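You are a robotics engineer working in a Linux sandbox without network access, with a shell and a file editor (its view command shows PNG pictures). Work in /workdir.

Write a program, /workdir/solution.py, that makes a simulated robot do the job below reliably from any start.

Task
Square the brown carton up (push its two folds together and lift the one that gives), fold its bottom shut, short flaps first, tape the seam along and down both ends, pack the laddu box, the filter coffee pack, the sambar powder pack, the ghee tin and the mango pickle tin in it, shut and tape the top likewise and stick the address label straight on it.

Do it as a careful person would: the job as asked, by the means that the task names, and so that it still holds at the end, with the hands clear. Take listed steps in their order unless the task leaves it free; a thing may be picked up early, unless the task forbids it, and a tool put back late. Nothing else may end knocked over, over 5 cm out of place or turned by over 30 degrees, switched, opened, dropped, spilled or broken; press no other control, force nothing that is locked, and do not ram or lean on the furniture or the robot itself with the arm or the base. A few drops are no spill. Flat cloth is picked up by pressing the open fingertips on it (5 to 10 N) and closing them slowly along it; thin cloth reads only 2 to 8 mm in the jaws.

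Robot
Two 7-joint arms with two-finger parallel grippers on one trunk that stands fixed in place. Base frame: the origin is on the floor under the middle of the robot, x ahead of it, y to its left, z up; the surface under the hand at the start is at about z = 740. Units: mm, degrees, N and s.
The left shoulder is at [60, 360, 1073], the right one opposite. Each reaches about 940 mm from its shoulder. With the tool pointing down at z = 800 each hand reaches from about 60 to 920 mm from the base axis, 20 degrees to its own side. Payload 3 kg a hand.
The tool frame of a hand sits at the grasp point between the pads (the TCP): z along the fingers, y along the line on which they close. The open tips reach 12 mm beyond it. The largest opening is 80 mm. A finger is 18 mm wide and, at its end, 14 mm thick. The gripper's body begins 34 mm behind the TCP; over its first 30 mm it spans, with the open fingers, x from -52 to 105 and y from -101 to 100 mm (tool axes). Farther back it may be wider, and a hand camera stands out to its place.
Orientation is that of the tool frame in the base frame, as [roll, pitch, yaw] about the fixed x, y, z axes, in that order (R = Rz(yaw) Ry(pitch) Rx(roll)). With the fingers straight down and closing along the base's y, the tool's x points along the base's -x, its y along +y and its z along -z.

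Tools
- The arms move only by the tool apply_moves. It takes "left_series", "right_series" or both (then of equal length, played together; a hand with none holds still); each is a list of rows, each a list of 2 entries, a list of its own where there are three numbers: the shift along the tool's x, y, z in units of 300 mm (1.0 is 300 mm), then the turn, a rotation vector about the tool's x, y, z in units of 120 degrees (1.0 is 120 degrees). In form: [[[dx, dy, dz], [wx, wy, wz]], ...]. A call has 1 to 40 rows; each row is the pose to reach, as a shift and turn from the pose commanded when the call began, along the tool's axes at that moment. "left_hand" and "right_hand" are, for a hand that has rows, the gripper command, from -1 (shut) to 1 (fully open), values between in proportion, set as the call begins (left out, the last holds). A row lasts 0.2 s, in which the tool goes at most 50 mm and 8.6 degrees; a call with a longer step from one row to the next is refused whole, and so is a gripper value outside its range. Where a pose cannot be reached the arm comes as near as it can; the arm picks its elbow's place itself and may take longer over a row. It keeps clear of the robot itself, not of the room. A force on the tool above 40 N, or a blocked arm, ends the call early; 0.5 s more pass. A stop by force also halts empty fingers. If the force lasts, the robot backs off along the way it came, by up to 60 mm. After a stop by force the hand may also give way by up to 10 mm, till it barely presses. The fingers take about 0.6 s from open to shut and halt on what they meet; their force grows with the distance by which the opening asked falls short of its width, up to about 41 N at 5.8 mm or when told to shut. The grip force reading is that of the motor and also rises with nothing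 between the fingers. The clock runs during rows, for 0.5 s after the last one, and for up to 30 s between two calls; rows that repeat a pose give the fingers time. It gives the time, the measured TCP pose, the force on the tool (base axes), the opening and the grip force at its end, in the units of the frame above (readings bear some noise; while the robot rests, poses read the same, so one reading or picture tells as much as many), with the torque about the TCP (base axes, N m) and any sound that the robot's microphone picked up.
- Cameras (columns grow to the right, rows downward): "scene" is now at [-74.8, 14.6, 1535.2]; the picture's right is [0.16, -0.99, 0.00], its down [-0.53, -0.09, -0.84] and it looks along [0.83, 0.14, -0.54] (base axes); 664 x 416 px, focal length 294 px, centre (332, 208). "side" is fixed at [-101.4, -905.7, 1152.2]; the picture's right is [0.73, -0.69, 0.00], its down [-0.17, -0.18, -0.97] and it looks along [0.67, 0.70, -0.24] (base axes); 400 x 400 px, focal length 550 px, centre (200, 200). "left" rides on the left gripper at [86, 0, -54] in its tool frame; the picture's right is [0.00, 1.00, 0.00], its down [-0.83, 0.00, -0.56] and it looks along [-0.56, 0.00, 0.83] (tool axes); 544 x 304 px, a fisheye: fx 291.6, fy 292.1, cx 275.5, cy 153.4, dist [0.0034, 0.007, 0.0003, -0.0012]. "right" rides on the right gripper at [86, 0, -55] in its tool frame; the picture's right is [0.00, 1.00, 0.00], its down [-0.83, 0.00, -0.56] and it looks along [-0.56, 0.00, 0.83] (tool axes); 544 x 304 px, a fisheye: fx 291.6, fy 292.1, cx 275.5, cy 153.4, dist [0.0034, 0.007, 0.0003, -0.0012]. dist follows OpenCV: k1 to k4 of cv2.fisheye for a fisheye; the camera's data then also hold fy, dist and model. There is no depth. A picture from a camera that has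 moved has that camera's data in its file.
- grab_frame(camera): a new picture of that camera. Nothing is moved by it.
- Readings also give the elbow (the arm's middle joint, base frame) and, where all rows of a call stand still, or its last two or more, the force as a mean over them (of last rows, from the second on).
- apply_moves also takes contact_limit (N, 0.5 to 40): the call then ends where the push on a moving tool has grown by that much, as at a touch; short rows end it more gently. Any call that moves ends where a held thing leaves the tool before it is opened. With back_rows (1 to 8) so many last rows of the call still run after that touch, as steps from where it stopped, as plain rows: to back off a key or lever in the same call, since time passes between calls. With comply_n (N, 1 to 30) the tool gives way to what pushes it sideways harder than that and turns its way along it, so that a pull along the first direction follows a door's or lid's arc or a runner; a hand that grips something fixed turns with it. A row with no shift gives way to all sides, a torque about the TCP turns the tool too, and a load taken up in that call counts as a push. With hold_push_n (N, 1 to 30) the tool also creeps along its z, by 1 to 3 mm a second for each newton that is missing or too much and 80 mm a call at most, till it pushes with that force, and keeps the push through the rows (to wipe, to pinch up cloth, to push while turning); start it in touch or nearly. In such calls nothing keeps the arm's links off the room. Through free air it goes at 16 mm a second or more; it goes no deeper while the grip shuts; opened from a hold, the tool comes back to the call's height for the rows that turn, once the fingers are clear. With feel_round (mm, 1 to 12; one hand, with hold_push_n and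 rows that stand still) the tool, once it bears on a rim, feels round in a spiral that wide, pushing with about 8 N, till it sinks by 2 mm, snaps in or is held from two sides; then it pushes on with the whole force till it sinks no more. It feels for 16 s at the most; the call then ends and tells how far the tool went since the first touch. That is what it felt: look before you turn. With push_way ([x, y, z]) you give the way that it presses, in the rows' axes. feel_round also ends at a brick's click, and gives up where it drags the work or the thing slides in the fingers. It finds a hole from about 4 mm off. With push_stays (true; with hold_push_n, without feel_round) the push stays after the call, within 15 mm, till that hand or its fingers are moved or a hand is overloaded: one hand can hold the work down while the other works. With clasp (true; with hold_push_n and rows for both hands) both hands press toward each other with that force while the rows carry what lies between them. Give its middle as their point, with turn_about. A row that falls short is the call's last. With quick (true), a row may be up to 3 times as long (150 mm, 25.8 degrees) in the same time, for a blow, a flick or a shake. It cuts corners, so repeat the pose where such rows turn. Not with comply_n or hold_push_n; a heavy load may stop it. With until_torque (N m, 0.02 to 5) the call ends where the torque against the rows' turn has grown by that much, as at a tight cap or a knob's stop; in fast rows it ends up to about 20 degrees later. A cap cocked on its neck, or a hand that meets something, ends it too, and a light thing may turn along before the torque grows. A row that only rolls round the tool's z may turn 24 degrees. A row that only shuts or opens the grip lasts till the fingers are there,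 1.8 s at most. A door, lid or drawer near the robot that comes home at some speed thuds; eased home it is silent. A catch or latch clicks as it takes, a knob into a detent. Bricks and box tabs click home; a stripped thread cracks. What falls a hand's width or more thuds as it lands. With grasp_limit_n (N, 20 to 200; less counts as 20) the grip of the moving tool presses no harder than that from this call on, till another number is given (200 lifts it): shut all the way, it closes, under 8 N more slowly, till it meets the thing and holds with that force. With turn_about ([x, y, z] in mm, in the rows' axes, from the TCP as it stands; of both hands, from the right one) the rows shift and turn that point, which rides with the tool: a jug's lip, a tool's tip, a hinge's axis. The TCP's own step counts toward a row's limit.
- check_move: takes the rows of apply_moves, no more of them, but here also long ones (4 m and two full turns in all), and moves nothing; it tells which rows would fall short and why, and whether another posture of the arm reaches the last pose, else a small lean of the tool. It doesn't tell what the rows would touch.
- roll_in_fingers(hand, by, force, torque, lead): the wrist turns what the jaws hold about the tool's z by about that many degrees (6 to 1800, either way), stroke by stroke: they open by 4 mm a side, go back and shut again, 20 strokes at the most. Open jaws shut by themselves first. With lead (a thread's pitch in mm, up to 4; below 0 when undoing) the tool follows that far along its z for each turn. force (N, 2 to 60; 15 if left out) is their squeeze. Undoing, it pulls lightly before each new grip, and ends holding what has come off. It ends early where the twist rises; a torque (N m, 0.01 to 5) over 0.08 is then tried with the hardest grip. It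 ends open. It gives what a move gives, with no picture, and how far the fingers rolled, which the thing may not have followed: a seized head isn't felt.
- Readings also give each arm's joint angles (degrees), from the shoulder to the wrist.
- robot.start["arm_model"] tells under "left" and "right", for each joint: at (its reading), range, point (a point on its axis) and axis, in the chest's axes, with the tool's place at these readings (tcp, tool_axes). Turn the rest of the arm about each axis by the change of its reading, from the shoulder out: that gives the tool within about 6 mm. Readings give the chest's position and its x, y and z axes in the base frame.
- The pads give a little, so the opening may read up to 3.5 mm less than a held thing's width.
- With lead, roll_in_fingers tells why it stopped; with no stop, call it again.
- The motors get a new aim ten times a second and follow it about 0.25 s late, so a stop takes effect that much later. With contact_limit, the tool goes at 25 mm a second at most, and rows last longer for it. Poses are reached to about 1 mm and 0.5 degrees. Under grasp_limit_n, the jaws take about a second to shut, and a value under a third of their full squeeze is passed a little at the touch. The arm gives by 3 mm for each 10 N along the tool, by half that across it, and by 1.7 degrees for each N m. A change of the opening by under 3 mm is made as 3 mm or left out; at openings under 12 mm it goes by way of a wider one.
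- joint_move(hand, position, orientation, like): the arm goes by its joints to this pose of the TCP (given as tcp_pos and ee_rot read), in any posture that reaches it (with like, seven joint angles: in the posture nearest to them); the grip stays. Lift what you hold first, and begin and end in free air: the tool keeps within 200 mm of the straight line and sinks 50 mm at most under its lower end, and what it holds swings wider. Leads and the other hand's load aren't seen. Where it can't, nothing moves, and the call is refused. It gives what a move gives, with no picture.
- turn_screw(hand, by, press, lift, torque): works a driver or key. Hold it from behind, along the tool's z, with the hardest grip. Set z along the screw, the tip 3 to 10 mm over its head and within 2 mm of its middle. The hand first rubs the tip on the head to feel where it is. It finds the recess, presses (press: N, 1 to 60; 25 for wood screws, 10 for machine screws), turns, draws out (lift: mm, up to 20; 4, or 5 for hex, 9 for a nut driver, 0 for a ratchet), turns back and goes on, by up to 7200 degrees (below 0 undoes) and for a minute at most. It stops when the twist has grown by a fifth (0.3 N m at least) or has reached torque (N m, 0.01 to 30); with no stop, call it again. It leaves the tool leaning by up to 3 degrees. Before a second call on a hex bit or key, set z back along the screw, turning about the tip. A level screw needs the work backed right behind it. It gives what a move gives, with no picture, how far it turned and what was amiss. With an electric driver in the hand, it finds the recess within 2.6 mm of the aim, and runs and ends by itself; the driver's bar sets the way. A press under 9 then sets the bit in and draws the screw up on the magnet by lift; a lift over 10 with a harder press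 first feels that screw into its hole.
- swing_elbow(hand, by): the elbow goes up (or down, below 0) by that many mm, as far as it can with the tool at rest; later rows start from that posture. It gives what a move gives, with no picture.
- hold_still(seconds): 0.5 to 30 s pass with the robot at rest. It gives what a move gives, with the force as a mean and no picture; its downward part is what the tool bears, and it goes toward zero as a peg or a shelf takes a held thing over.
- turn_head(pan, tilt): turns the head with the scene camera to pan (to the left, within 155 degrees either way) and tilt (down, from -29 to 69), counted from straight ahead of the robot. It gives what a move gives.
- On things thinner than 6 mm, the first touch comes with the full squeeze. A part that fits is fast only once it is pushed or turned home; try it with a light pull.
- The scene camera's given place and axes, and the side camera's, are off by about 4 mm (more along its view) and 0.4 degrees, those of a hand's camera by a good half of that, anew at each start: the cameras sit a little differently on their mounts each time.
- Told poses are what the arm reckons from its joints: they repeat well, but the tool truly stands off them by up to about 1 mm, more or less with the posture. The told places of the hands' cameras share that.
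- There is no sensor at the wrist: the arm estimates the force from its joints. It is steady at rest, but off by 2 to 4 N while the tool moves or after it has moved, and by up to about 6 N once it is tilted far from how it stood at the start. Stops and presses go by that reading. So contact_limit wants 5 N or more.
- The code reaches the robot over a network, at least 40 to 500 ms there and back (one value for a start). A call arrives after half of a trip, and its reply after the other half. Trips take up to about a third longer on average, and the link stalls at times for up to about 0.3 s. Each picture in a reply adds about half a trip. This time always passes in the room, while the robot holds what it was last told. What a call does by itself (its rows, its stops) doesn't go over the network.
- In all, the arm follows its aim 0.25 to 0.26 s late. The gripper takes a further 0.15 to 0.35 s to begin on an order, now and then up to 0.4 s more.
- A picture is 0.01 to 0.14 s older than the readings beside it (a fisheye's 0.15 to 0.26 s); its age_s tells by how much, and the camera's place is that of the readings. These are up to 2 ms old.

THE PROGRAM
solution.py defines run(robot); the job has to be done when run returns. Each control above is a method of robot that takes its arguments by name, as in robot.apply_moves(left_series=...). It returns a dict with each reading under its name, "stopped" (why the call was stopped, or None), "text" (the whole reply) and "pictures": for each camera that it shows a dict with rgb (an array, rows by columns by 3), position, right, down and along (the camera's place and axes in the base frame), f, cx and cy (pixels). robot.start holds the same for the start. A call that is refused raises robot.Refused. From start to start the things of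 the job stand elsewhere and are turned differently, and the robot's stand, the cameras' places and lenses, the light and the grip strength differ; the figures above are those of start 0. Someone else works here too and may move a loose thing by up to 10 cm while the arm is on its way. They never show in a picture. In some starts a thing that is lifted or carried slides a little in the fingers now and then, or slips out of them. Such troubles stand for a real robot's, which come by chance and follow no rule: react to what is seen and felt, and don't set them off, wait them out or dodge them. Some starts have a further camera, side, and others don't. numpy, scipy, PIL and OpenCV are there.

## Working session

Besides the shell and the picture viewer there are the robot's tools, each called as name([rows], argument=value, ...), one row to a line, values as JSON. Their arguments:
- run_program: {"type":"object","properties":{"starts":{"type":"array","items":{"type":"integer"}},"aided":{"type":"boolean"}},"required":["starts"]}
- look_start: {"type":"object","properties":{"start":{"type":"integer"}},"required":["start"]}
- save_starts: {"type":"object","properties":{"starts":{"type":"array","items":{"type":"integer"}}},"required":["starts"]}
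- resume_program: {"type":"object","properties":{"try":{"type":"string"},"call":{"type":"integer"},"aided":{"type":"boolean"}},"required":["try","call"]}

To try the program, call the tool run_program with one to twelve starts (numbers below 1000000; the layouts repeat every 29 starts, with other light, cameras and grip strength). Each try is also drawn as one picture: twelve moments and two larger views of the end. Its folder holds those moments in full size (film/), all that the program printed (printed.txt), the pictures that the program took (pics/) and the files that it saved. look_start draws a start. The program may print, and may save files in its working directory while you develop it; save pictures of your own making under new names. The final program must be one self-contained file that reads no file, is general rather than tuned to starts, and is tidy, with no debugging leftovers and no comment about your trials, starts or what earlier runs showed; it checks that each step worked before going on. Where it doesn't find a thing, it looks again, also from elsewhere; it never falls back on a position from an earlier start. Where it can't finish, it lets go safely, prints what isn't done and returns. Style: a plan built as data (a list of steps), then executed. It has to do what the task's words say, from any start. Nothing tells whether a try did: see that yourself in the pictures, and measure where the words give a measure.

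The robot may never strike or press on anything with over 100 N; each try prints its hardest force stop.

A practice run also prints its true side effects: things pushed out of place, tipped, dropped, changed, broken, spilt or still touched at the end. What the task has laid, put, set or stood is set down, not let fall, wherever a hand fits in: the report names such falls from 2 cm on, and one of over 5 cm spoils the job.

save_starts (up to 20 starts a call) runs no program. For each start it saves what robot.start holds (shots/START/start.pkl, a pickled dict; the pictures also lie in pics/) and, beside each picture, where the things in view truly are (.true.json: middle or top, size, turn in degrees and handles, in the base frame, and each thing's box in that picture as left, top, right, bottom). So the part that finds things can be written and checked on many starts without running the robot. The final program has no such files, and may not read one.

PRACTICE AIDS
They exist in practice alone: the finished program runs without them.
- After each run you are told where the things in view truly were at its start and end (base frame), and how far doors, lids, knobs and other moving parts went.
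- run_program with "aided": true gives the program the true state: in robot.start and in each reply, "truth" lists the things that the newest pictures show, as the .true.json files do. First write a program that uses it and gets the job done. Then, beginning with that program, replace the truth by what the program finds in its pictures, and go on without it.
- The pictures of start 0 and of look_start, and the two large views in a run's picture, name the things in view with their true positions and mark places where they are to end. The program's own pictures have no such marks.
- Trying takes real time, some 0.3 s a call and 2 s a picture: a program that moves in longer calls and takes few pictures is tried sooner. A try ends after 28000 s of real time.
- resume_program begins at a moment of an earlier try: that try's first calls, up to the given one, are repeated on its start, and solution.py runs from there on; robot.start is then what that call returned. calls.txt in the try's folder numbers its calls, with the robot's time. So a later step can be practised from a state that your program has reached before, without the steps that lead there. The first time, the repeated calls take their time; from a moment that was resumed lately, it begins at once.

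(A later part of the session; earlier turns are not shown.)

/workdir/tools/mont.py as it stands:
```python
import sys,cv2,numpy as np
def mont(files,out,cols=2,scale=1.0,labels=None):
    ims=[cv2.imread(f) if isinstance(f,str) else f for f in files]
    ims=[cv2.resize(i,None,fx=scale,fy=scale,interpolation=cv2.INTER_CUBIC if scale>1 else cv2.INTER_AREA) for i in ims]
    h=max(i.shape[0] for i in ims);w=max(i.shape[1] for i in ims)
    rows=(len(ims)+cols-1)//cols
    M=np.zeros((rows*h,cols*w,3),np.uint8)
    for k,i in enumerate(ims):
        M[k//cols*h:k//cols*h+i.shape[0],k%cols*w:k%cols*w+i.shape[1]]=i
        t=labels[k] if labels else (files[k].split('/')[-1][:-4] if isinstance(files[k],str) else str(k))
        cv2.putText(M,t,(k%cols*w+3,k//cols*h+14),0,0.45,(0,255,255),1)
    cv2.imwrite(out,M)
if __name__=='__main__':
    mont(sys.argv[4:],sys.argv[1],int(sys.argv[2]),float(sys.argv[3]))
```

View /workdir/v/a.png

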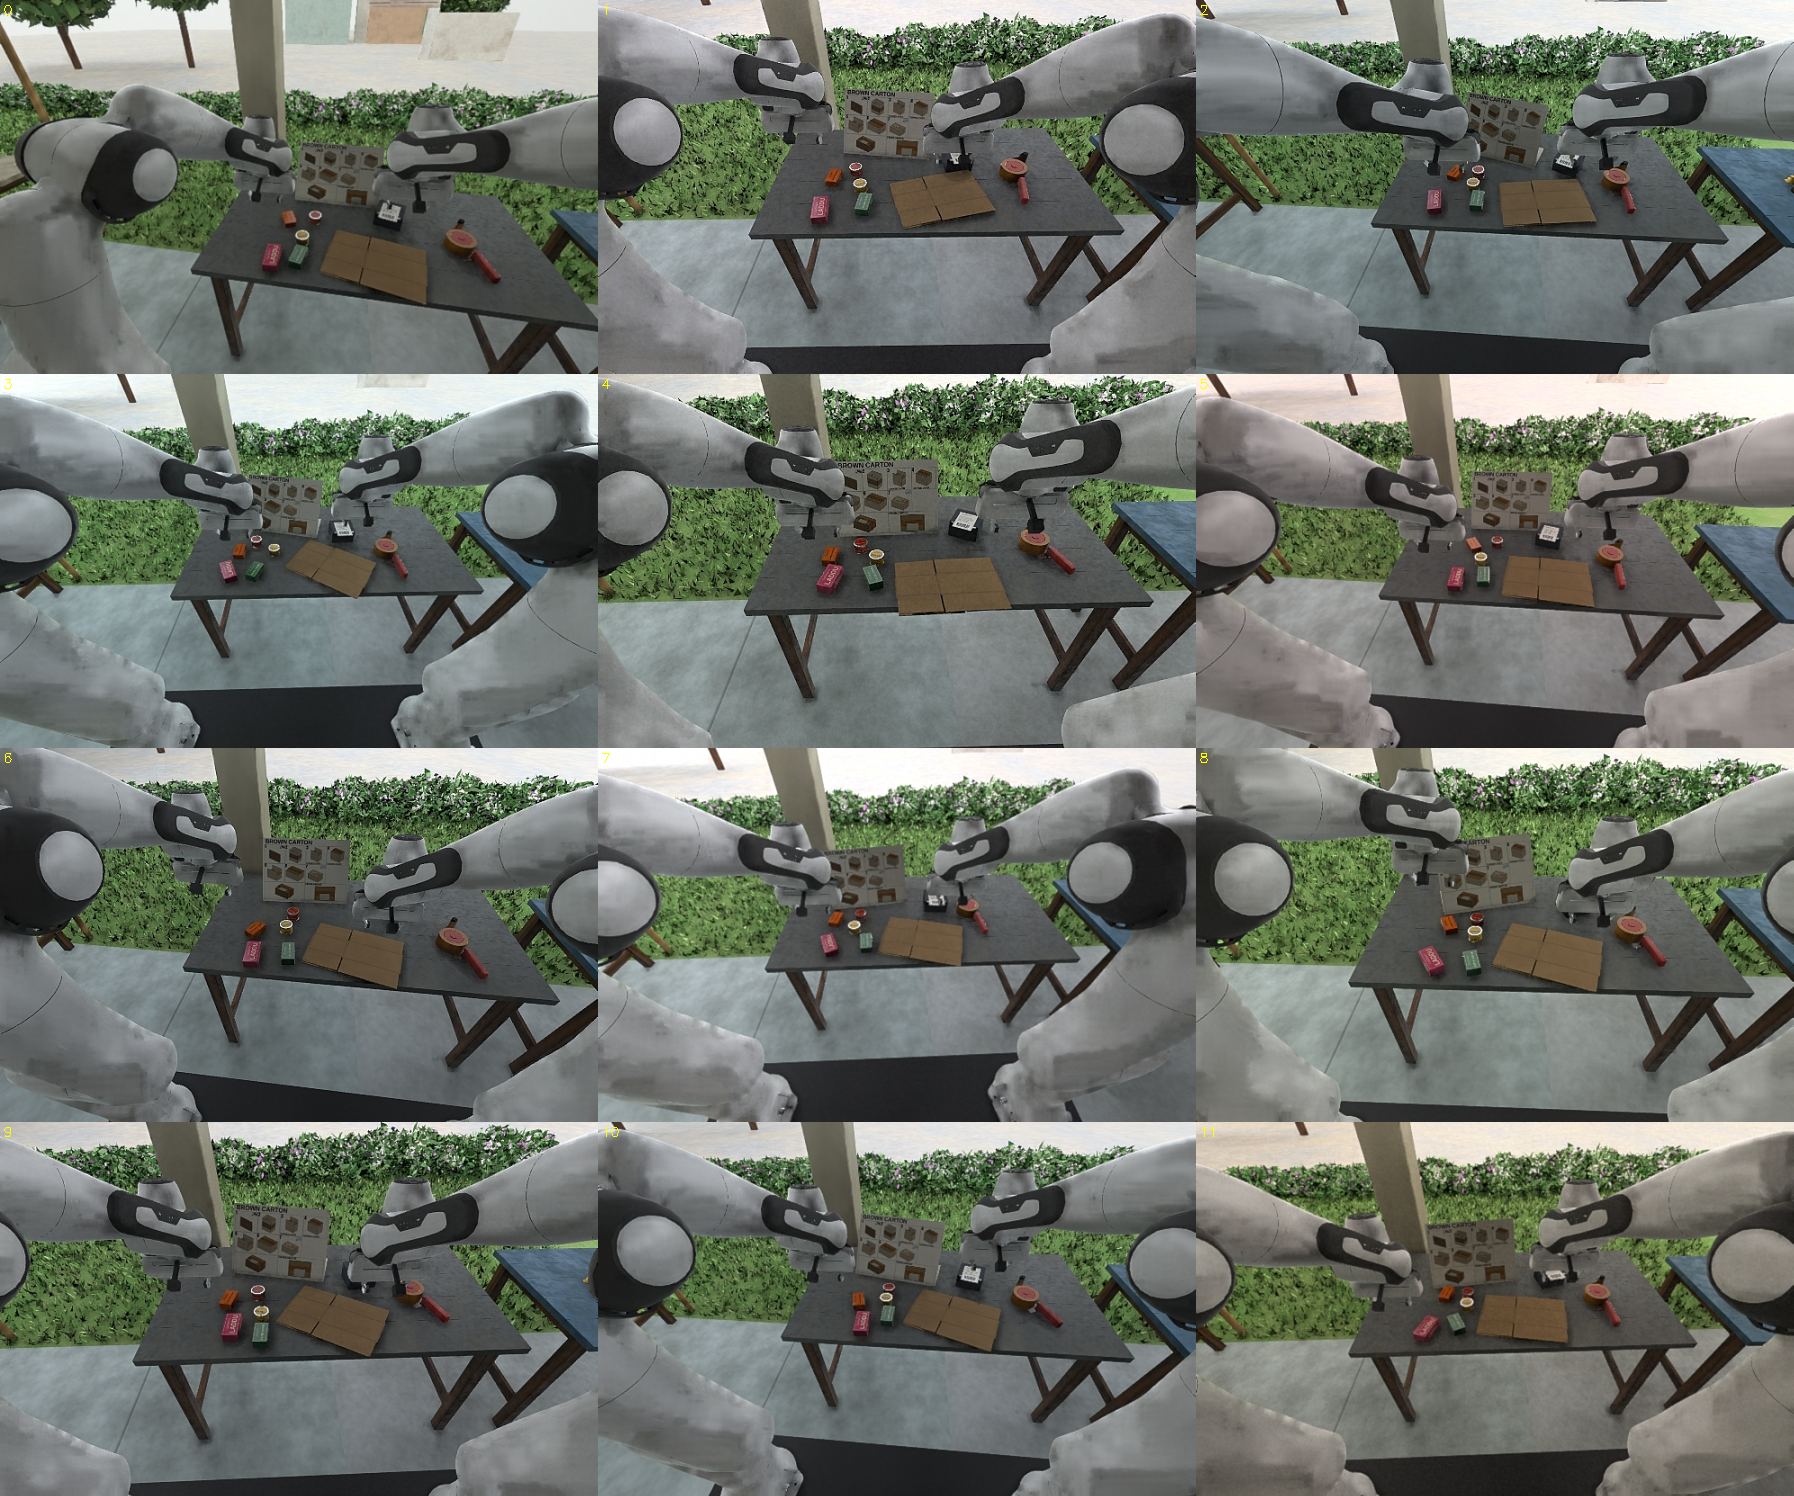

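View /workdir/v/b.png

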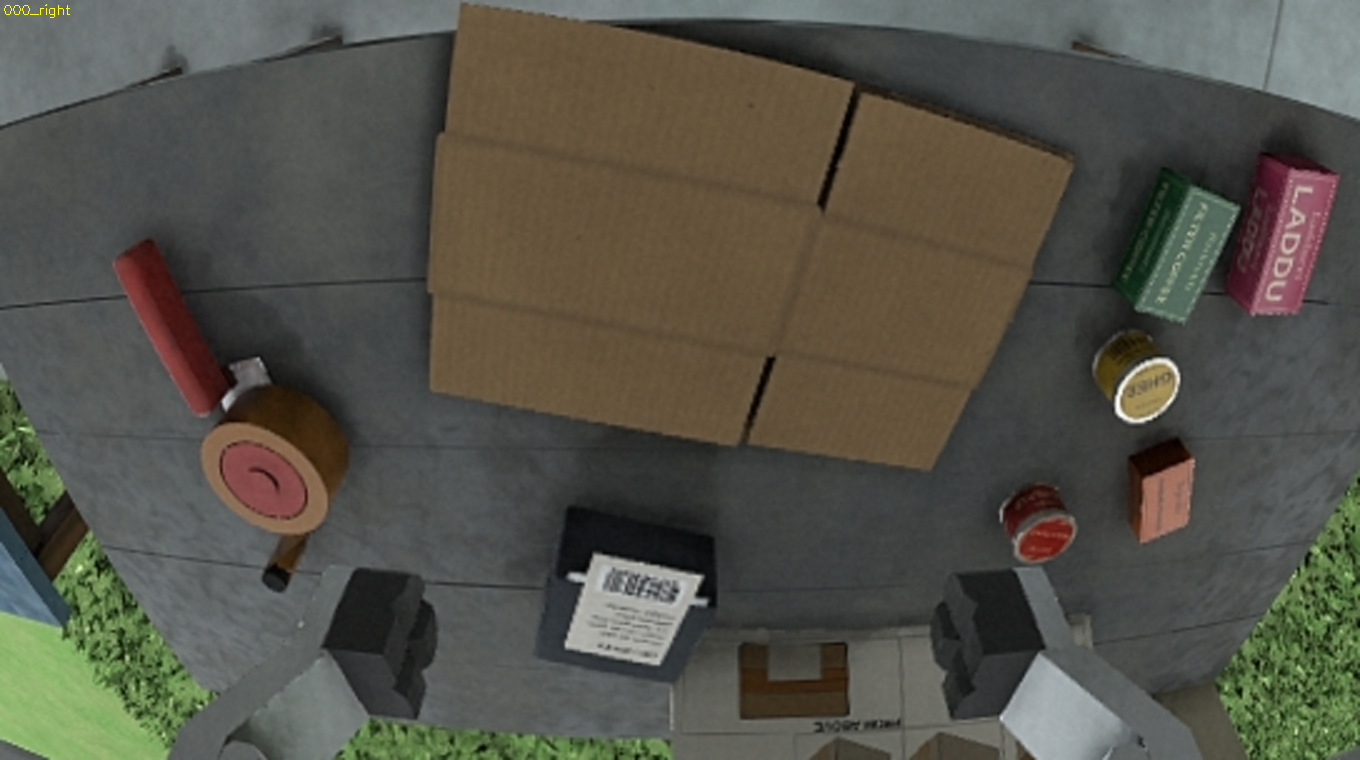

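View /workdir/v/c.png

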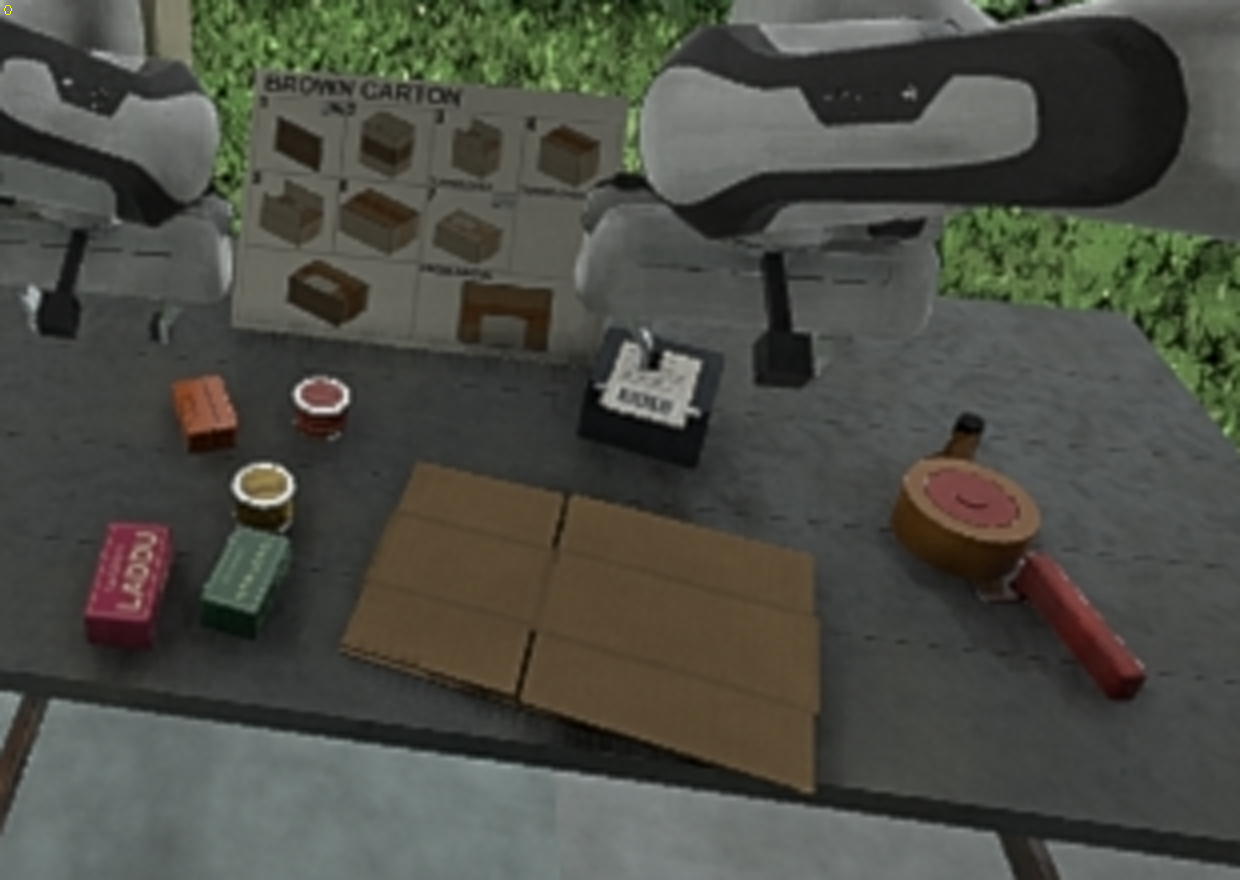

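```bash
cd /workdir; python3 - <<'EOF'
import json,glob,pickle
names=set()
for s in range(29):
    T={}
    for f in glob.glob(f'shots/{s}/pics/*.true.json'):
        for t in json.load(open(f))['things']: T[t['name']]=t
    names|=set(T)
    d=pickle.load(open(f'shots/{s}/start.pkl','rb'))
    def g(n):
        t=T.get(n)
        if not t: return n[:4]+' -'
        return f"{n[:4]} {int(t['centre'][0])},{int(t['centre'][1])},{int(t['yaw'])}"
    print(s,T['brown carton']['size'],T['brown carton']['foot_top_z'],' | '.join(g(n) for n in ['brown carton','laddu box','filter coffee pack','sambar powder pack','ghee tin','mango pickle tin','address label']), T['address label']['centre'][2] if 'address label' in T else '', len(d['pictures']))
print(names)
for n in names:
    sz=set()
    for s in range(29):
        for f in glob.glob(f'shots/{s}/pics/*.true.json'):
            for t in json.load(open(f))['things']:
                if t['name']==n and 'size' in t: sz.add(tuple(t['size']))
    print(n,sz)
EOF
```

```text
0 [220.0, 101.0, 4.0] [740.0, 743.0] brow 691,-83,-103 | ladd 623,234,3 | filt 640,134,-11 | samb 863,215,23 | ghee 741,135,-68 | mang 884,97,-103 | addr 912,-229,-107 815.0 4
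1 [220.0, 101.0, 4.0] [740.0, 743.0] brow 692,-106,-77 | ladd 633,288,5 | filt 658,123,-9 | samb 823,266,-9 | ghee 758,144,-66 | mang 868,174,-81 | addr 894,-286,-86 815.0 4
2 [220.0, 101.0, 4.0] [740.0, 743.0] brow 678,-86,-83 | ladd 645,296,11 | filt 660,121,-2 | samb 839,240,-23 | ghee 753,148,-94 | mang 843,135,-89 | addr 901,-281,-118 815.0 4
3 [220.0, 101.0, 4.0] [740.0, 743.0] brow 735,-113,-123 | ladd 655,303,23 | filt 652,180,-22 | samb 797,273,-3 | ghee 795,98,-91 | mang 866,195,-87 | addr 897,-261,-88 815.0 4
4 [220.0, 101.0, 4.0] [740.0, 743.0] brow 671,-128,-88 | ladd 702,211,-15 | filt 702,62,18 | samb 827,226,-6 | ghee 804,50,-96 | mang 881,113,-80 | addr 963,-311,-118 815.0 4
5 [220.0, 101.0, 4.0] [740.0, 743.0] brow 678,-94,-96 | ladd 629,221,-1 | filt 651,107,5 | samb 868,180,28 | ghee 756,130,-103 | mang 889,64,-63 | addr 914,-191,-107 815.0 4
6 [220.0, 101.0, 4.0] [740.0, 743.0] brow 699,-58,-105 | ladd 612,271,4 | filt 630,131,6 | samb 757,293,-29 | ghee 782,161,-59 | mang 879,143,-126 | addr 959,-299,-104 815.0 4
7 [220.0, 101.0, 4.0] [740.0, 743.0] brow 690,-77,-105 | ladd 640,273,21 | filt 645,107,4 | samb 819,269,-13 | ghee 747,169,-93 | mang 841,146,-59 | addr 897,-246,-94 815.0 4
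8 [220.0, 101.0, 4.0] [740.0, 743.0] brow 707,-99,-108 | ladd 622,257,33 | filt 617,112,15 | samb 824,225,23 | ghee 766,112,-89 | mang 852,111,-107 | addr 944,-317,-70 815.0 4
9 [220.0, 101.0, 4.0] [740.0, 743.0] brow 744,-97,-120 | ladd 657,213,-1 | filt 613,106,-2 | samb 813,245,-13 | ghee 715,109,-109 | mang 843,130,-78 | addr 903,-305,-82 815.0 4
10 [220.0, 101.0, 4.0] [740.0, 743.0] brow 719,-102,-111 | ladd 612,207,2 | filt 662,105,-3 | samb 751,248,13 | ghee 760,122,-94 | mang 834,119,-91 | addr 914,-266,-106 815.0 4
11 [220.0, 101.0, 4.0] [740.0, 743.0] brow 711,-82,-100 | ladd 632,244,-22 | filt 650,126,24 | samb 850,185,-13 | ghee 764,86,-91 | mang 842,85,-111 | addr 929,-324,-76 815.0 4
12 [220.0, 101.0, 4.0] [740.0, 743.0] brow 729,-115,-104 | ladd 624,279,-32 | filt 612,155,-26 | samb 771,253,-9 | ghee 762,81,-83 | mang 854,137,-76 | addr 891,-285,-95 815.0 4
13 [220.0, 101.0, 4.0] [740.0, 743.0] brow 650,-264,-65 | ladd 649,26,18 | filt 606,-88,-13 | samb 790,79,-3 | ghee 768,-72,-116 | mang 887,-29,-111 | addr 914,-451,-103 815.0 4
14 [220.0, 101.0, 4.0] [740.0, 743.0] brow 656,-82,-74 | ladd 638,293,16 | filt 636,132,-25 | samb 809,205,-29 | ghee 756,110,-92 | mang 831,88,-93 | addr 946,-286,-92 815.0 4
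15 [220.0, 101.0, 4.0] [740.0, 743.0] brow 715,-65,-90 | ladd 630,240,2 | filt 630,130,2 | samb 775,240,2 | ghee 755,135,-90 | mang 850,135,-90 | addr 920,-310,-90 815.0 4
16 [220.0, 101.0, 4.0] [740.0, 743.0] brow 715,-65,-90 | ladd 630,240,2 | filt 630,130,2 | samb 775,240,2 | ghee 755,135,-90 | mang 850,135,-90 | addr 920,-310,-90 815.0 4
17 [220.0, 101.0, 4.0] [740.0, 743.0] brow 715,-65,-90 | ladd 630,240,2 | filt 630,130,2 | samb 775,240,2 | ghee 755,135,-90 | mang 850,135,-90 | addr 920,-310,-90 815.0 4
18 [220.0, 101.0, 4.0] [740.0, 743.0] brow 715,-65,-90 | ladd 630,240,2 | filt 630,130,2 | samb 775,240,2 | ghee 755,135,-90 | mang 850,135,-90 | addr 920,-310,-90 815.0 4
19 [220.0, 101.0, 4.0] [740.0, 743.0] brow 715,-65,-90 | ladd 630,240,2 | filt 630,130,2 | samb 775,240,2 | ghee 755,135,-90 | mang 850,135,-90 | addr 920,-310,-90 815.0 4
20 [220.0, 101.0, 4.0] [740.0, 743.0] brow 715,-65,-90 | ladd 630,240,2 | filt 630,130,2 | samb 775,240,2 | ghee 755,135,-90 | mang 850,135,-90 | addr 920,-310,-90 815.0 4
21 [220.0, 101.0, 4.0] [740.0, 743.0] brow 715,-65,-90 | ladd 630,240,2 | filt 630,130,2 | samb 775,240,2 | ghee 755,135,-90 | mang 850,135,-90 | addr 920,-310,-90 815.0 4
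22 [220.0, 101.0, 4.0] [740.0, 743.0] brow 715,-65,-90 | ladd 630,240,2 | filt 630,130,2 | samb 775,240,2 | ghee 755,135,-90 | mang 850,135,-90 | addr 920,-310,-90 815.0 4
23 [220.0, 101.0, 4.0] [740.0, 743.0] brow 715,-65,-90 | ladd 630,240,2 | filt 630,130,2 | samb 775,240,2 | ghee 755,135,-90 | mang 850,135,-90 | addr 920,-310,-90 815.0 4
24 [220.0, 101.0, 4.0] [740.0, 743.0] brow 715,-65,-90 | ladd 630,240,2 | filt 630,130,2 | samb 775,240,2 | ghee 755,135,-90 | mang 850,135,-90 | addr 920,-310,-90 815.0 4
25 [220.0, 101.0, 4.0] [740.0, 743.0] brow 715,-65,-90 | ladd 630,240,2 | filt 630,130,2 | samb 775,240,2 | ghee 755,135,-90 | mang 850,135,-90 | addr 920,-310,-90 815.0 4
26 [220.0, 101.0, 4.0] [740.0, 743.0] brow 715,-65,-90 | ladd 630,240,2 | filt 630,130,2 | samb 775,240,2 | ghee 755,135,-90 | mang 850,135,-90 | addr 920,-310,-90 815.0 4
27 [220.0, 101.0, 4.0] [740.0, 743.0] brow 715,-65,-90 | ladd 630,240,2 | filt 630,130,2 | samb 775,240,2 | ghee 755,135,-90 | mang 850,135,-90 | addr 920,-310,-90 815.0 4
28 [220.0, 101.0, 4.0] [740.0, 743.0] brow 715,-65,-90 | ladd 630,240,2 | filt 630,130,2 | samb 775,240,2 | ghee 755,135,-90 | mang 850,135,-90 | addr 920,-310,-90 815.0 4
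{'brown carton', 'filter coffee pack', 'sambar powder pack', 'ghee tin', 'brown carton back wall', 'brown carton right top flap', 'brown carton left bottom flap', 'brown carton left top flap', 'red tape gun', 'laddu box', 'brown carton left wall', 'brown carton right wall', 'brown carton inside', 'brown carton back top flap', 'brown carton front bottom flap', 'brown carton front top flap', 'brown carton back bottom flap', 'address label', 'brown carton right bottom flap', 'mango pickle tin'}
brown carton {(220.0, 101.0, 4.0)}
filter coffee pack {(90.0, 50.0, 36.0)}
sambar powder pack {(85.0, 50.0, 30.0)}
ghee tin {(54.0, 54.0, 40.0)}
brown carton back wall set()
brown carton right top flap set()
brown carton left bottom flap set()
brown carton left top flap set()
red tape gun {(307.0, 125.0, 58.0)}
laddu box {(110.0, 55.0, 35.0)}
brown carton left wall set()
brown carton right wall set()
brown carton inside {(208.0, 138.0)}
brown carton back top flap set()
brown carton front bottom flap set()
brown carton front top flap set()
brown carton back bottom flap set()
address label {(76.0, 114.0, 0.0)}
brown carton right bottom flap set()
mango pickle tin {(54.0, 54.0, 40.0)}
```

look_start(start=4)

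```text
clock: 0.0
left_tcp_pos: [625.1, 194.1, 1011.2]
left_ee_rot: [-180.0, 0.0, -180.0]
left_force: [0.0, 0.0, 0.0]
left_moment: [0.0, 0.0, 0.0]
left_grip_width: 80.0
left_gripper_force: 0.1
left_joint angles: [11.2, 10.4, 5.4, 114.3, -1.2, 55.3, 17.2]
left_elbow: [193.9, 326.1, 1369.1]
right_tcp_pos: [535.4, -307.6, 1082.5]
right_ee_rot: [-180.0, 0.0, 180.0]
right_force: [0.0, 0.0, 0.0]
right_moment: [0.0, 0.0, 0.0]
right_grip_width: 80.0
right_gripper_force: 0.1
right_joint angles: [1.7, -12.4, 4.4, 130.7, 1.1, 61.7, 5.4]
right_elbow: [72.0, -353.2, 1399.0]
chest position: [-0.1, -0.0, 1073.0]
chest axes: [[1.0, 0.0, 0.0], [0.0, 1.0, 0.0], [0.0, 0.0, 1.0]]
head pan, tilt: [-1.6, 41.0]
pictures: runs/003_start4/pics/000_scene.png, runs/003_start4/pics/000_right.png, runs/003_start4/pics/000_left.png, runs/003_start4/pics/000_side.png
```

```bash
cd /workdir; python3 - <<'EOF'
import json,glob,pickle
for s in range(29):
    T={}
    for f in glob.glob(f'shots/{s}/pics/*.true.json'):
        for t in json.load(open(f))['things']: T[t['name']]=t
    t=T.get('red tape gun')
    print(s,{k:v for k,v in t.items() if k not in('name','box','size')} if t else None)
T={}
for s in range(15,29):
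  for f in glob.glob(f'shots/{s}/pics/*.true.json'):
    for t in json.load(open(f))['things']: T[t['name']]=t
for k,v in T.items(): print({a:b for a,b in v.items() if a!='box'})
import sys; sys.path.insert(0,'tools')
from mont import *
mont([f'shots/{i}/pics/000_side.png' for i in [1,4,13,15,16,17]],'v/a.png',3,1.5,[str(i) for i in [1,4,13,15,16,17]])
mont([f'shots/{i}/pics/000_scene.png' for i in [13,14,15,16,17,18]],'v/b.png',3,1,[str(i) for i in [13,14,15,16,17,18]])
EOF
```

```text
0 None
1 None
2 None
3 None
4 None
5 None
6 None
7 None
8 None
9 None
10 None
11 None
12 None
13 None
14 None
15 None
16 None
17 None
18 None
19 {'centre': [744.0, -496.0, 769.0], 'yaw': 10.0, 'tilt': 0, 'foot_top_z': [740.0, 798.0], 'handles': [[655.0, -530.0, 769.0]]}
20 None
21 None
22 None
23 None
24 None
25 None
26 None
27 None
28 None
{'name': 'brown carton', 'centre': [715.0, -65.0, 742.0], 'size': [220.0, 101.0, 4.0], 'yaw': -90.0, 'tilt': 0, 'foot_top_z': [740.0, 743.0]}
{'name': 'laddu box', 'centre': [630.0, 240.0, 757.0], 'size': [110.0, 55.0, 35.0], 'yaw': 2.0, 'tilt': 0, 'foot_top_z': [740.0, 775.0]}
{'name': 'brown carton inside', 'top': [670.0, -65.0, 818.0], 'size': [208.0, 138.0], 'yaw': -90.0}
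{'name': 'filter coffee pack', 'centre': [630.0, 130.0, 758.0], 'size': [90.0, 50.0, 36.0], 'yaw': 2.0, 'tilt': 0, 'foot_top_z': [740.0, 776.0]}
{'name': 'sambar powder pack', 'centre': [775.0, 240.0, 755.0], 'size': [85.0, 50.0, 30.0], 'yaw': 2.0, 'tilt': 0, 'foot_top_z': [740.0, 770.0]}
{'name': 'ghee tin', 'centre': [755.0, 135.0, 760.0], 'size': [54.0, 54.0, 40.0], 'yaw': -90.0, 'tilt': 0, 'foot_top_z': [740.0, 780.0]}
{'name': 'mango pickle tin', 'centre': [850.0, 135.0, 760.0], 'size': [54.0, 54.0, 40.0], 'yaw': -90.0, 'tilt': 0, 'foot_top_z': [740.0, 780.0]}
{'name': 'address label', 'centre': [920.0, -310.0, 815.0], 'size': [76.0, 114.0, 0.0], 'yaw': -90.0, 'tilt': 0, 'foot_top_z': [814.0, 816.0]}
{'name': 'brown carton back bottom flap', 'centre': [626.0, -215.0, 751.0], 'handles': [[596.0, -251.0, 751.0]], 'moves': 'turns', 'axis': [0.0, -1.0, 0.0], 'pivot': [664.0, -215.0, 751.0], 'now': 0.0, 'shut_open': [90.0, 0.0]}
{'name': 'brown carton right bottom flap', 'centre': [630.0, -250.0, 744.0], 'handles': [[600.0, -226.0, 744.0]], 'moves': 'turns', 'axis': [0.0, 1.0, -0.03], 'pivot': [668.0, -250.0, 744.0], 'now': -0.0, 'shut_open': [90.0, 0.0]}
{'name': 'brown carton front bottom flap', 'centre': [626.0, -65.0, 742.0], 'handles': [[596.0, -30.0, 742.0]], 'moves': 'turns', 'axis': [0.0, 1.0, 0.0], 'pivot': [664.0, -65.0, 742.0], 'now': 0.0, 'shut_open': [90.0, 0.0]}
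{'name': 'brown carton back wall', 'centre': [715.0, -215.0, 751.0], 'moves': 'turns', 'axis': [-1.0, 0.0, 0.0], 'pivot': [715.0, -325.0, 749.0], 'now': 178.0, 'shut_open': [90.0, 0.0]}
{'name': 'brown carton left bottom flap', 'centre': [630.0, -30.0, 748.0], 'handles': [[600.0, -54.0, 749.0]], 'moves': 'turns', 'axis': [0.0, -1.0, 0.03], 'pivot': [668.0, -30.0, 748.0], 'now': 0.0, 'shut_open': [90.0, 0.0]}
{'name': 'brown carton right wall', 'centre': [715.0, -251.0, 744.0], 'moves': 'turns', 'axis': [-1.0, 0.0, 0.0], 'pivot': [715.0, -175.0, 743.0], 'now': 2.0, 'shut_open': [90.0, 0.0]}
{'name': 'brown carton left wall', 'centre': [715.0, -30.0, 748.0], 'moves': 'turns', 'axis': [-1.0, 0.0, 0.0], 'pivot': [715.0, -105.0, 749.0], 'now': 2.0, 'shut_open': [90.0, 0.0]}
{'name': 'brown carton back top flap', 'centre': [804.0, -215.0, 751.0], 'handles': [[834.0, -215.0, 751.0]], 'moves': 'turns', 'axis': [0.0, 1.0, 0.0], 'pivot': [766.0, -215.0, 751.0], 'now': 0.0, 'shut_open': [90.0, 0.0]}
{'name': 'brown carton left top flap', 'centre': [800.0, -30.0, 748.0], 'handles': [[830.0, -30.0, 748.0]], 'moves': 'turns', 'axis': [0.0, 1.0, -0.03], 'pivot': [762.0, -30.0, 748.0], 'now': 0.0, 'shut_open': [90.0, 0.0]}
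{'name': 'brown carton right top flap', 'centre': [800.0, -250.0, 744.0], 'handles': [[830.0, -250.0, 744.0]], 'moves': 'turns', 'axis': [0.0, -1.0, 0.03], 'pivot': [762.0, -250.0, 744.0], 'now': -0.0, 'shut_open': [90.0, 0.0]}
{'name': 'red tape gun', 'centre': [744.0, -496.0, 769.0], 'size': [307.0, 125.0, 58.0], 'yaw': 10.0, 'tilt': 0, 'foot_top_z': [740.0, 798.0], 'handles': [[655.0, -530.0, 769.0]]}
{'name': 'brown carton front top flap', 'centre': [804.0, -65.0, 742.0], 'handles': [[834.0, -65.0, 742.0]], 'moves': 'turns', 'axis': [0.0, -1.0, 0.0], 'pivot': [766.0, -65.0, 742.0], 'now': 0.0, 'shut_open': [90.0, 0.0]}
```

View /workdir/v/a.png

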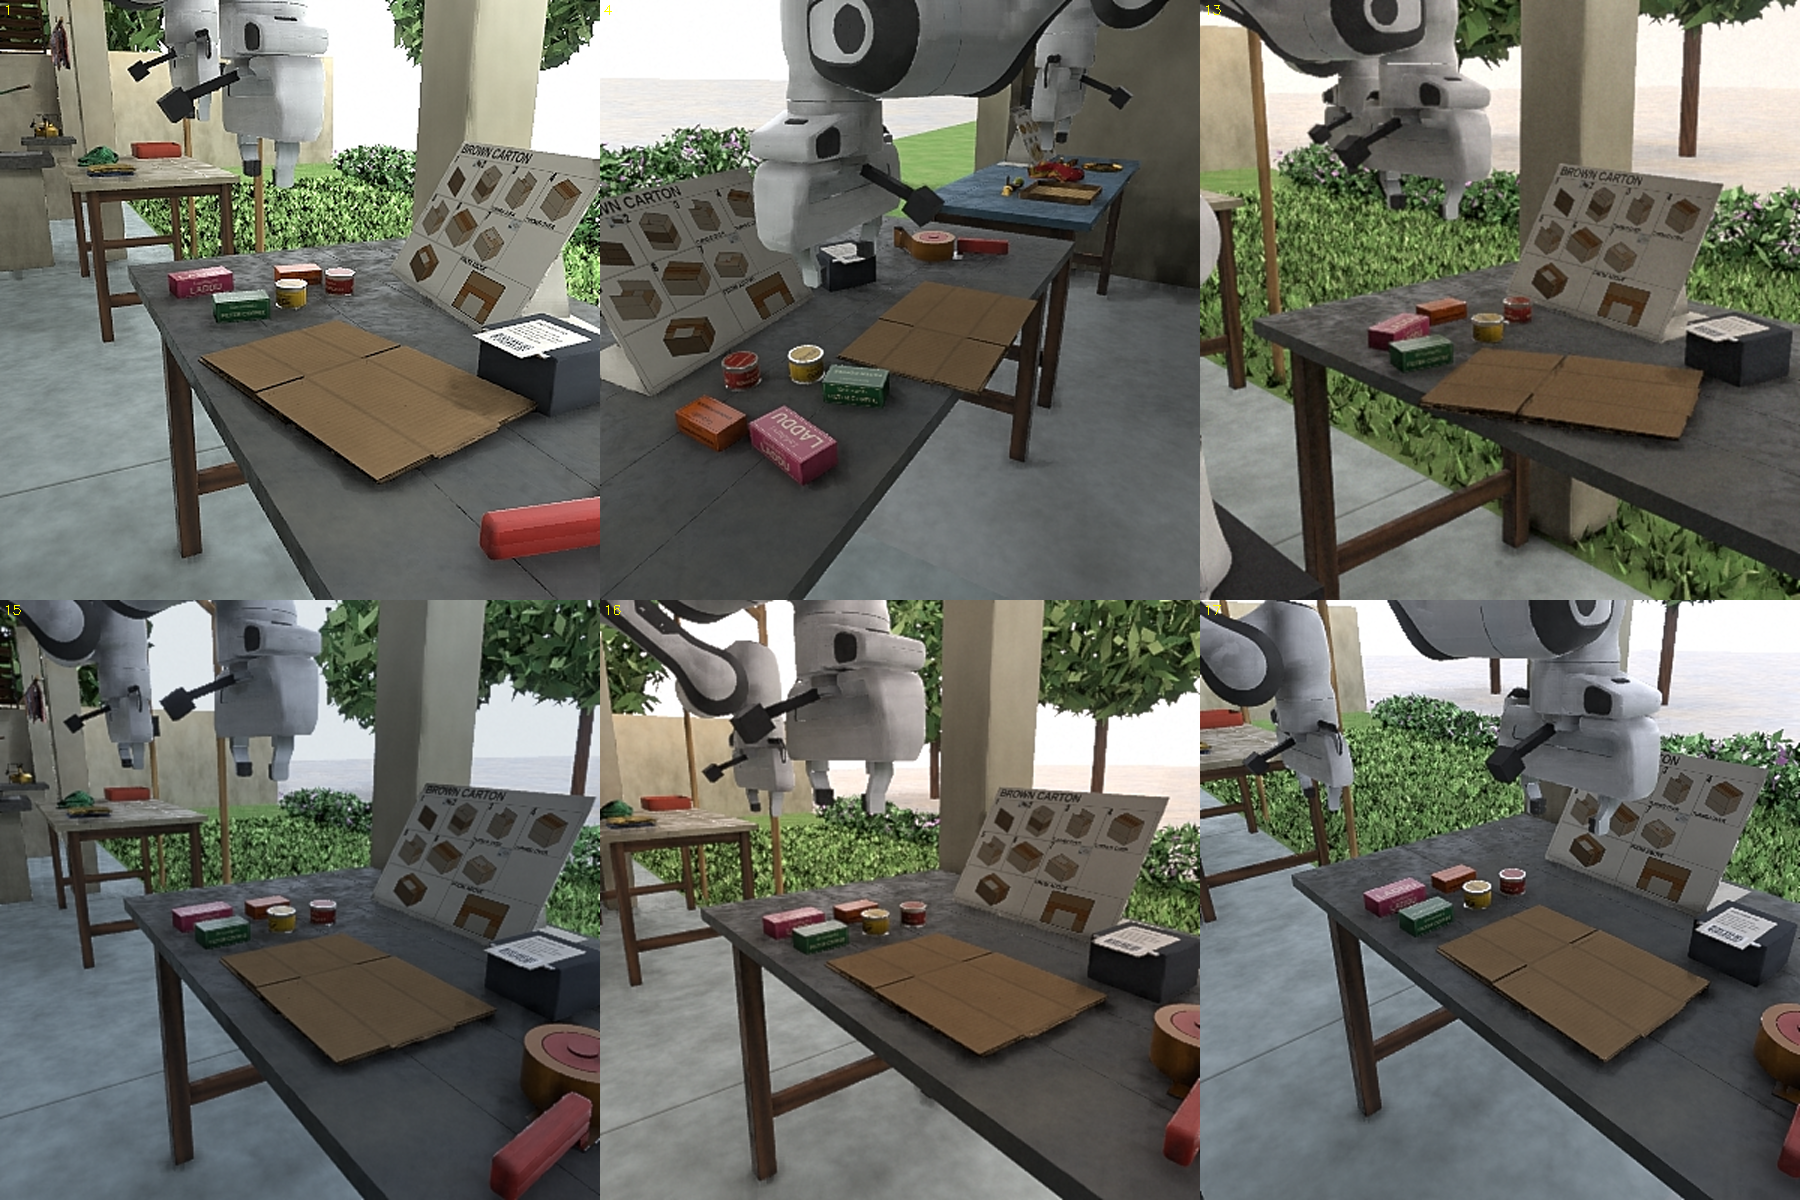

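View /workdir/v/b.png

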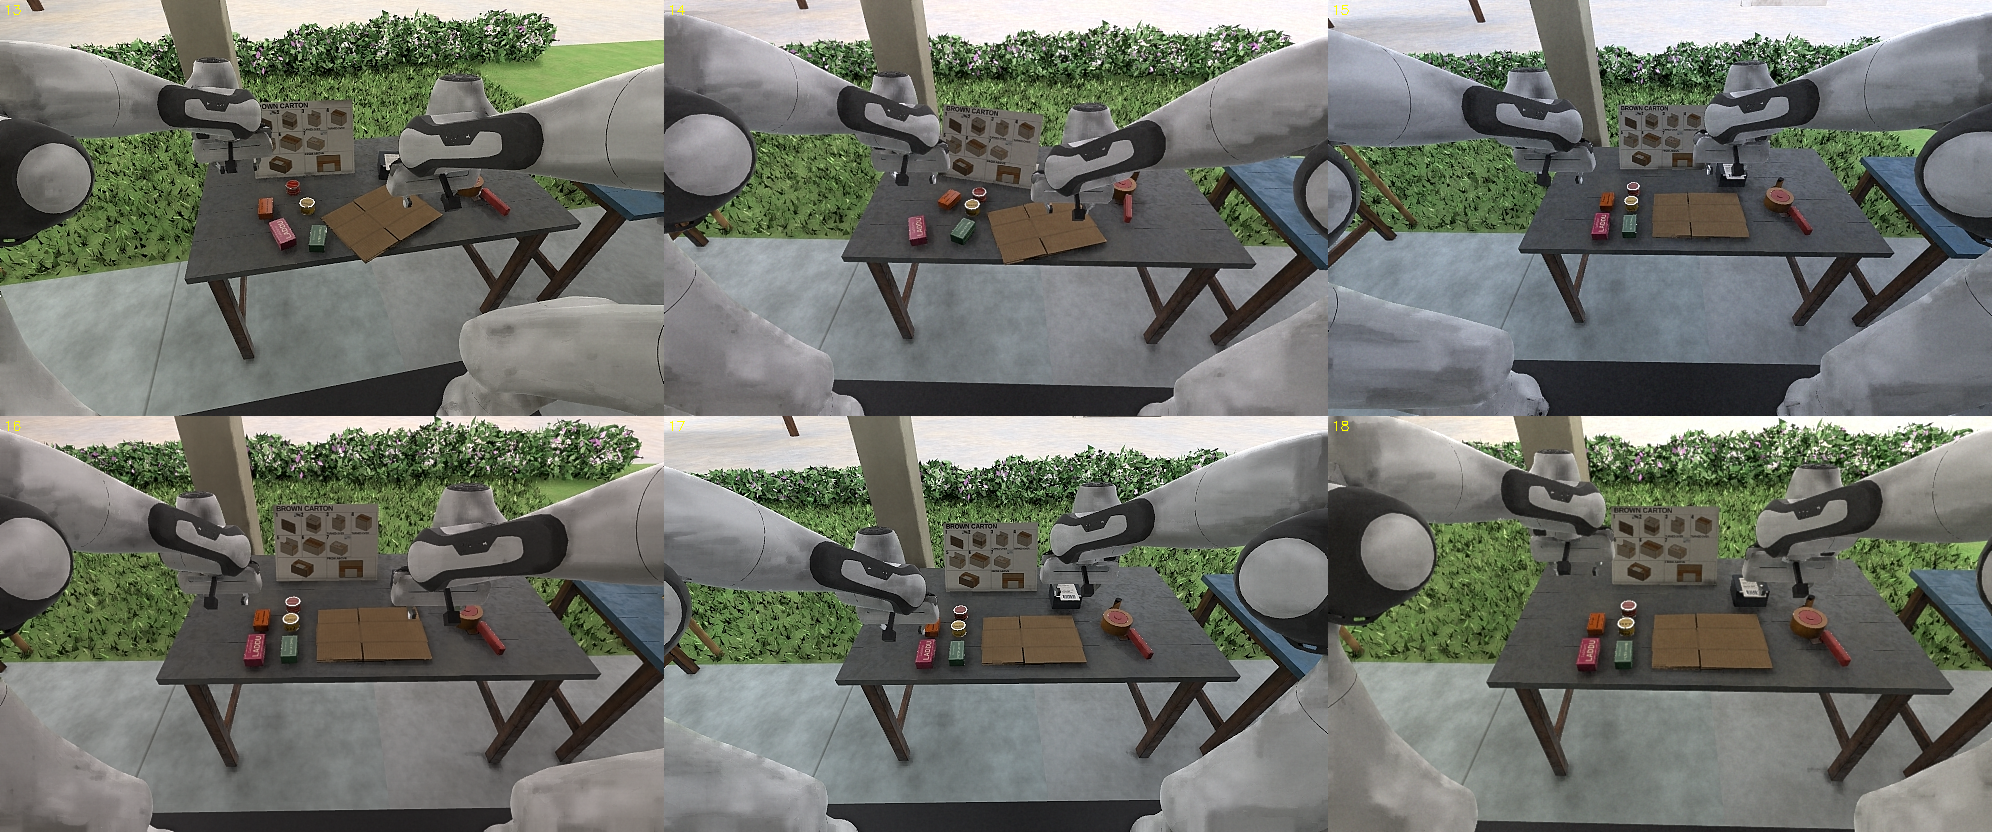

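```bash
cd /workdir; mkdir -p dev; cat > dev/base.py <<'EOF'
import time, json
import numpy as np, cv2
from scipy.spatial.transform import Rotation as Rot
np.set_printoptions(precision=1, suppress=True, linewidth=200)
X,Y,Z=np.eye(3)
def V(*a): return np.array(a,float)
def unit(v): v=np.asarray(v,float); return v/np.linalg.norm(v)
def rot(axis,deg): return Rot.from_rotvec(unit(axis)*np.radians(deg)).as_matrix()
def frame(z,x):
    z=unit(z); x=unit(np.asarray(x,float)-np.dot(x,z)*z); return np.column_stack([x,np.cross(z,x),z])
DOWN=frame(-Z,-X)
def ang(A,B): return np.degrees(Rot.from_matrix(A.T@B).magnitude())
def pose_of(r,h): return np.array(r[h+'_tcp_pos'],float),Rot.from_euler('xyz',r[h+'_ee_rot'],degrees=True).as_matrix()
def lerp(a,b,t):
    w=Rot.from_matrix(a[1].T@b[1]).as_rotvec()
    return a[0]+(b[0]-a[0])*t, a[1]@Rot.from_rotvec(w*t).as_matrix()
class Bot:
    def __init__(s,robot):
        s.r=robot; s.last=robot.start; s.cmd={h:pose_of(robot.start,h) for h in('left','right')}; s.n=0
    def pose(s,h): return pose_of(s.last,h)
    def rows(s,h,poses):
        p0,R0=s.cmd[h]
        return [[(R0.T@(p-p0)/300).tolist(),(np.degrees(Rot.from_matrix(R0.T@R).as_rotvec())/120).tolist()] for p,R in poses]
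    def move(s,left=None,right=None,lg=None,rg=None,mm=40,deg=8,hold=0,tag='',**kw):
        ways={h:(w if isinstance(w,list) else [w]) for h,w in(('left',left),('right',right)) if w is not None}
        n=max(len(w) for w in ways.values())
        for h in ways: ways[h]=[s.cmd[h]]+ways[h]+[ways[h][-1]]*(n-len(ways[h]))
        seq={h:[] for h in ways}
        for i in range(n):
            k=max(1,*[int(np.ceil(max(np.linalg.norm(w[i+1][0]-w[i][0])/mm,ang(w[i][1],w[i+1][1])/deg)-1e-6)) for w in ways.values()])
            for h,w in ways.items(): seq[h]+=[lerp(w[i],w[i+1],(j+1)/k) for j in range(k)]
        for h in seq: seq[h]+=[seq[h][-1]]*hold
        N=len(next(iter(seq.values())))
        for a in range(0,N,40):
            args=dict(kw)
            for h in seq: args[h+'_series']=s.rows(h,seq[h][a:a+40])
            if lg is not None: args['left_hand']=float(lg)/40-1
            if rg is not None: args['right_hand']=float(rg)/40-1
            t=time.time(); r=s.r.apply_moves(**args); s.last=r; s.n+=1
            for h in seq:
                s.cmd[h]=seq[h][a:a+40][-1]
                p,R=s.pose(h); e=np.linalg.norm(p-s.cmd[h][0]); ea=ang(R,s.cmd[h][1])
                print(f"#{s.n} {tag} {h} t={r['clock']} p={p} err={e:.1f}/{ea:.1f} F={np.array(r[h+'_force'])} M={np.round(r[h+'_moment'],2).tolist()} w={r[h+'_grip_width']} q={np.round(r[h+'_joint angles']).astype(int).tolist()}",r['stopped'] or '',flush=True)
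                if r['stopped'] or 'hold_push_n' in kw or 'comply_n' in kw or e>15: s.cmd[h]=(p,R)
            extra=[l for l in r['text'].split('\n') if not l.startswith(('clock','left_','right_','chest','head','pictures','truth'))]
            if extra: print('   ',extra)
            if r['stopped']: break
        return r
    def grip(s,left=None,right=None,hold=3,**kw):
        return s.move(left=s.cmd['left'] if left is not None else None,right=s.cmd['right'] if right is not None else None,lg=left,rg=right,hold=hold,**kw)
    def pic(s,cam,name=None):
        r=s.r.grab_frame(camera=cam); s.n+=1; p=r['pictures'][cam]
        if 'truth' in r: s.truth={t['name']:t for t in r['truth']}
        if name:
            cv2.imwrite(name+'.png',p['rgb'][:,:,::-1]); json.dump({k:(np.asarray(v).tolist()) for k,v in p.items() if k!='rgb'},open(name+'.json','w'))
        return p
CAM_P=V(86,0,-54.5); CAM_R=np.column_stack([Y,V(-.826,0,-.5635),V(-.5635,0,.826)])
def look_pose(eye,target,up):
    a=unit(np.asarray(target,float)-eye); d=unit(-(np.asarray(up,float)-np.dot(up,a)*a)); C=np.column_stack([np.cross(d,a),d,a]); R=C@CAM_R.T
    R=Rot.from_matrix(R).as_matrix()
    return np.asarray(eye,float)-R@CAM_P,R
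EOF
cat > dev/e1.py <<'EOF'
def run(robot):
    b=Bot(robot)
    print(robot.start.keys(), type(robot.start.get('truth')))
    t=time.time()
    r=b.move(left=(V(600,330,1000),DOWN),right=(V(740,-480,900),DOWN))
    print(time.time()-t, r.keys(), r['text'], r['pictures'].keys(), type(r['pictures']))
    t=time.time(); b.pic('right','gun_top'); print(time.time()-t)
    print(b.truth)
    b.move(right=look_pose(V(744,-490,1000),V(744,-490,740),-Y)); b.pic('right','gun_top2')
    b.move(right=look_pose(V(830,-480,930),V(830,-480,740),-Y)); b.pic('right','gun_top3')
    b.move(right=(V(900,-470,860),DOWN)); b.pic('right','gun_a')
    b.move(right=(V(880,-310,870),DOWN)); b.pic('right','label_a')
    b.move(right=look_pose(V(830,-60,1000),V(1020,-40,880),-X+0.3*Z)); b.pic('right','card')
    b.move(right=(V(700,-300,1000),DOWN))
    b.pic('scene','scene')
EOF
cat > mk.sh <<'EOF'
#!/bin/bash
cd /workdir; cat dev/base.py $(for f in "$@"; do echo dev/$f.py; done) > solution.py; python3 -m py_compile solution.py
EOF
chmod +x mk.sh; ./mk.sh e1
```

```text
(no output)
```

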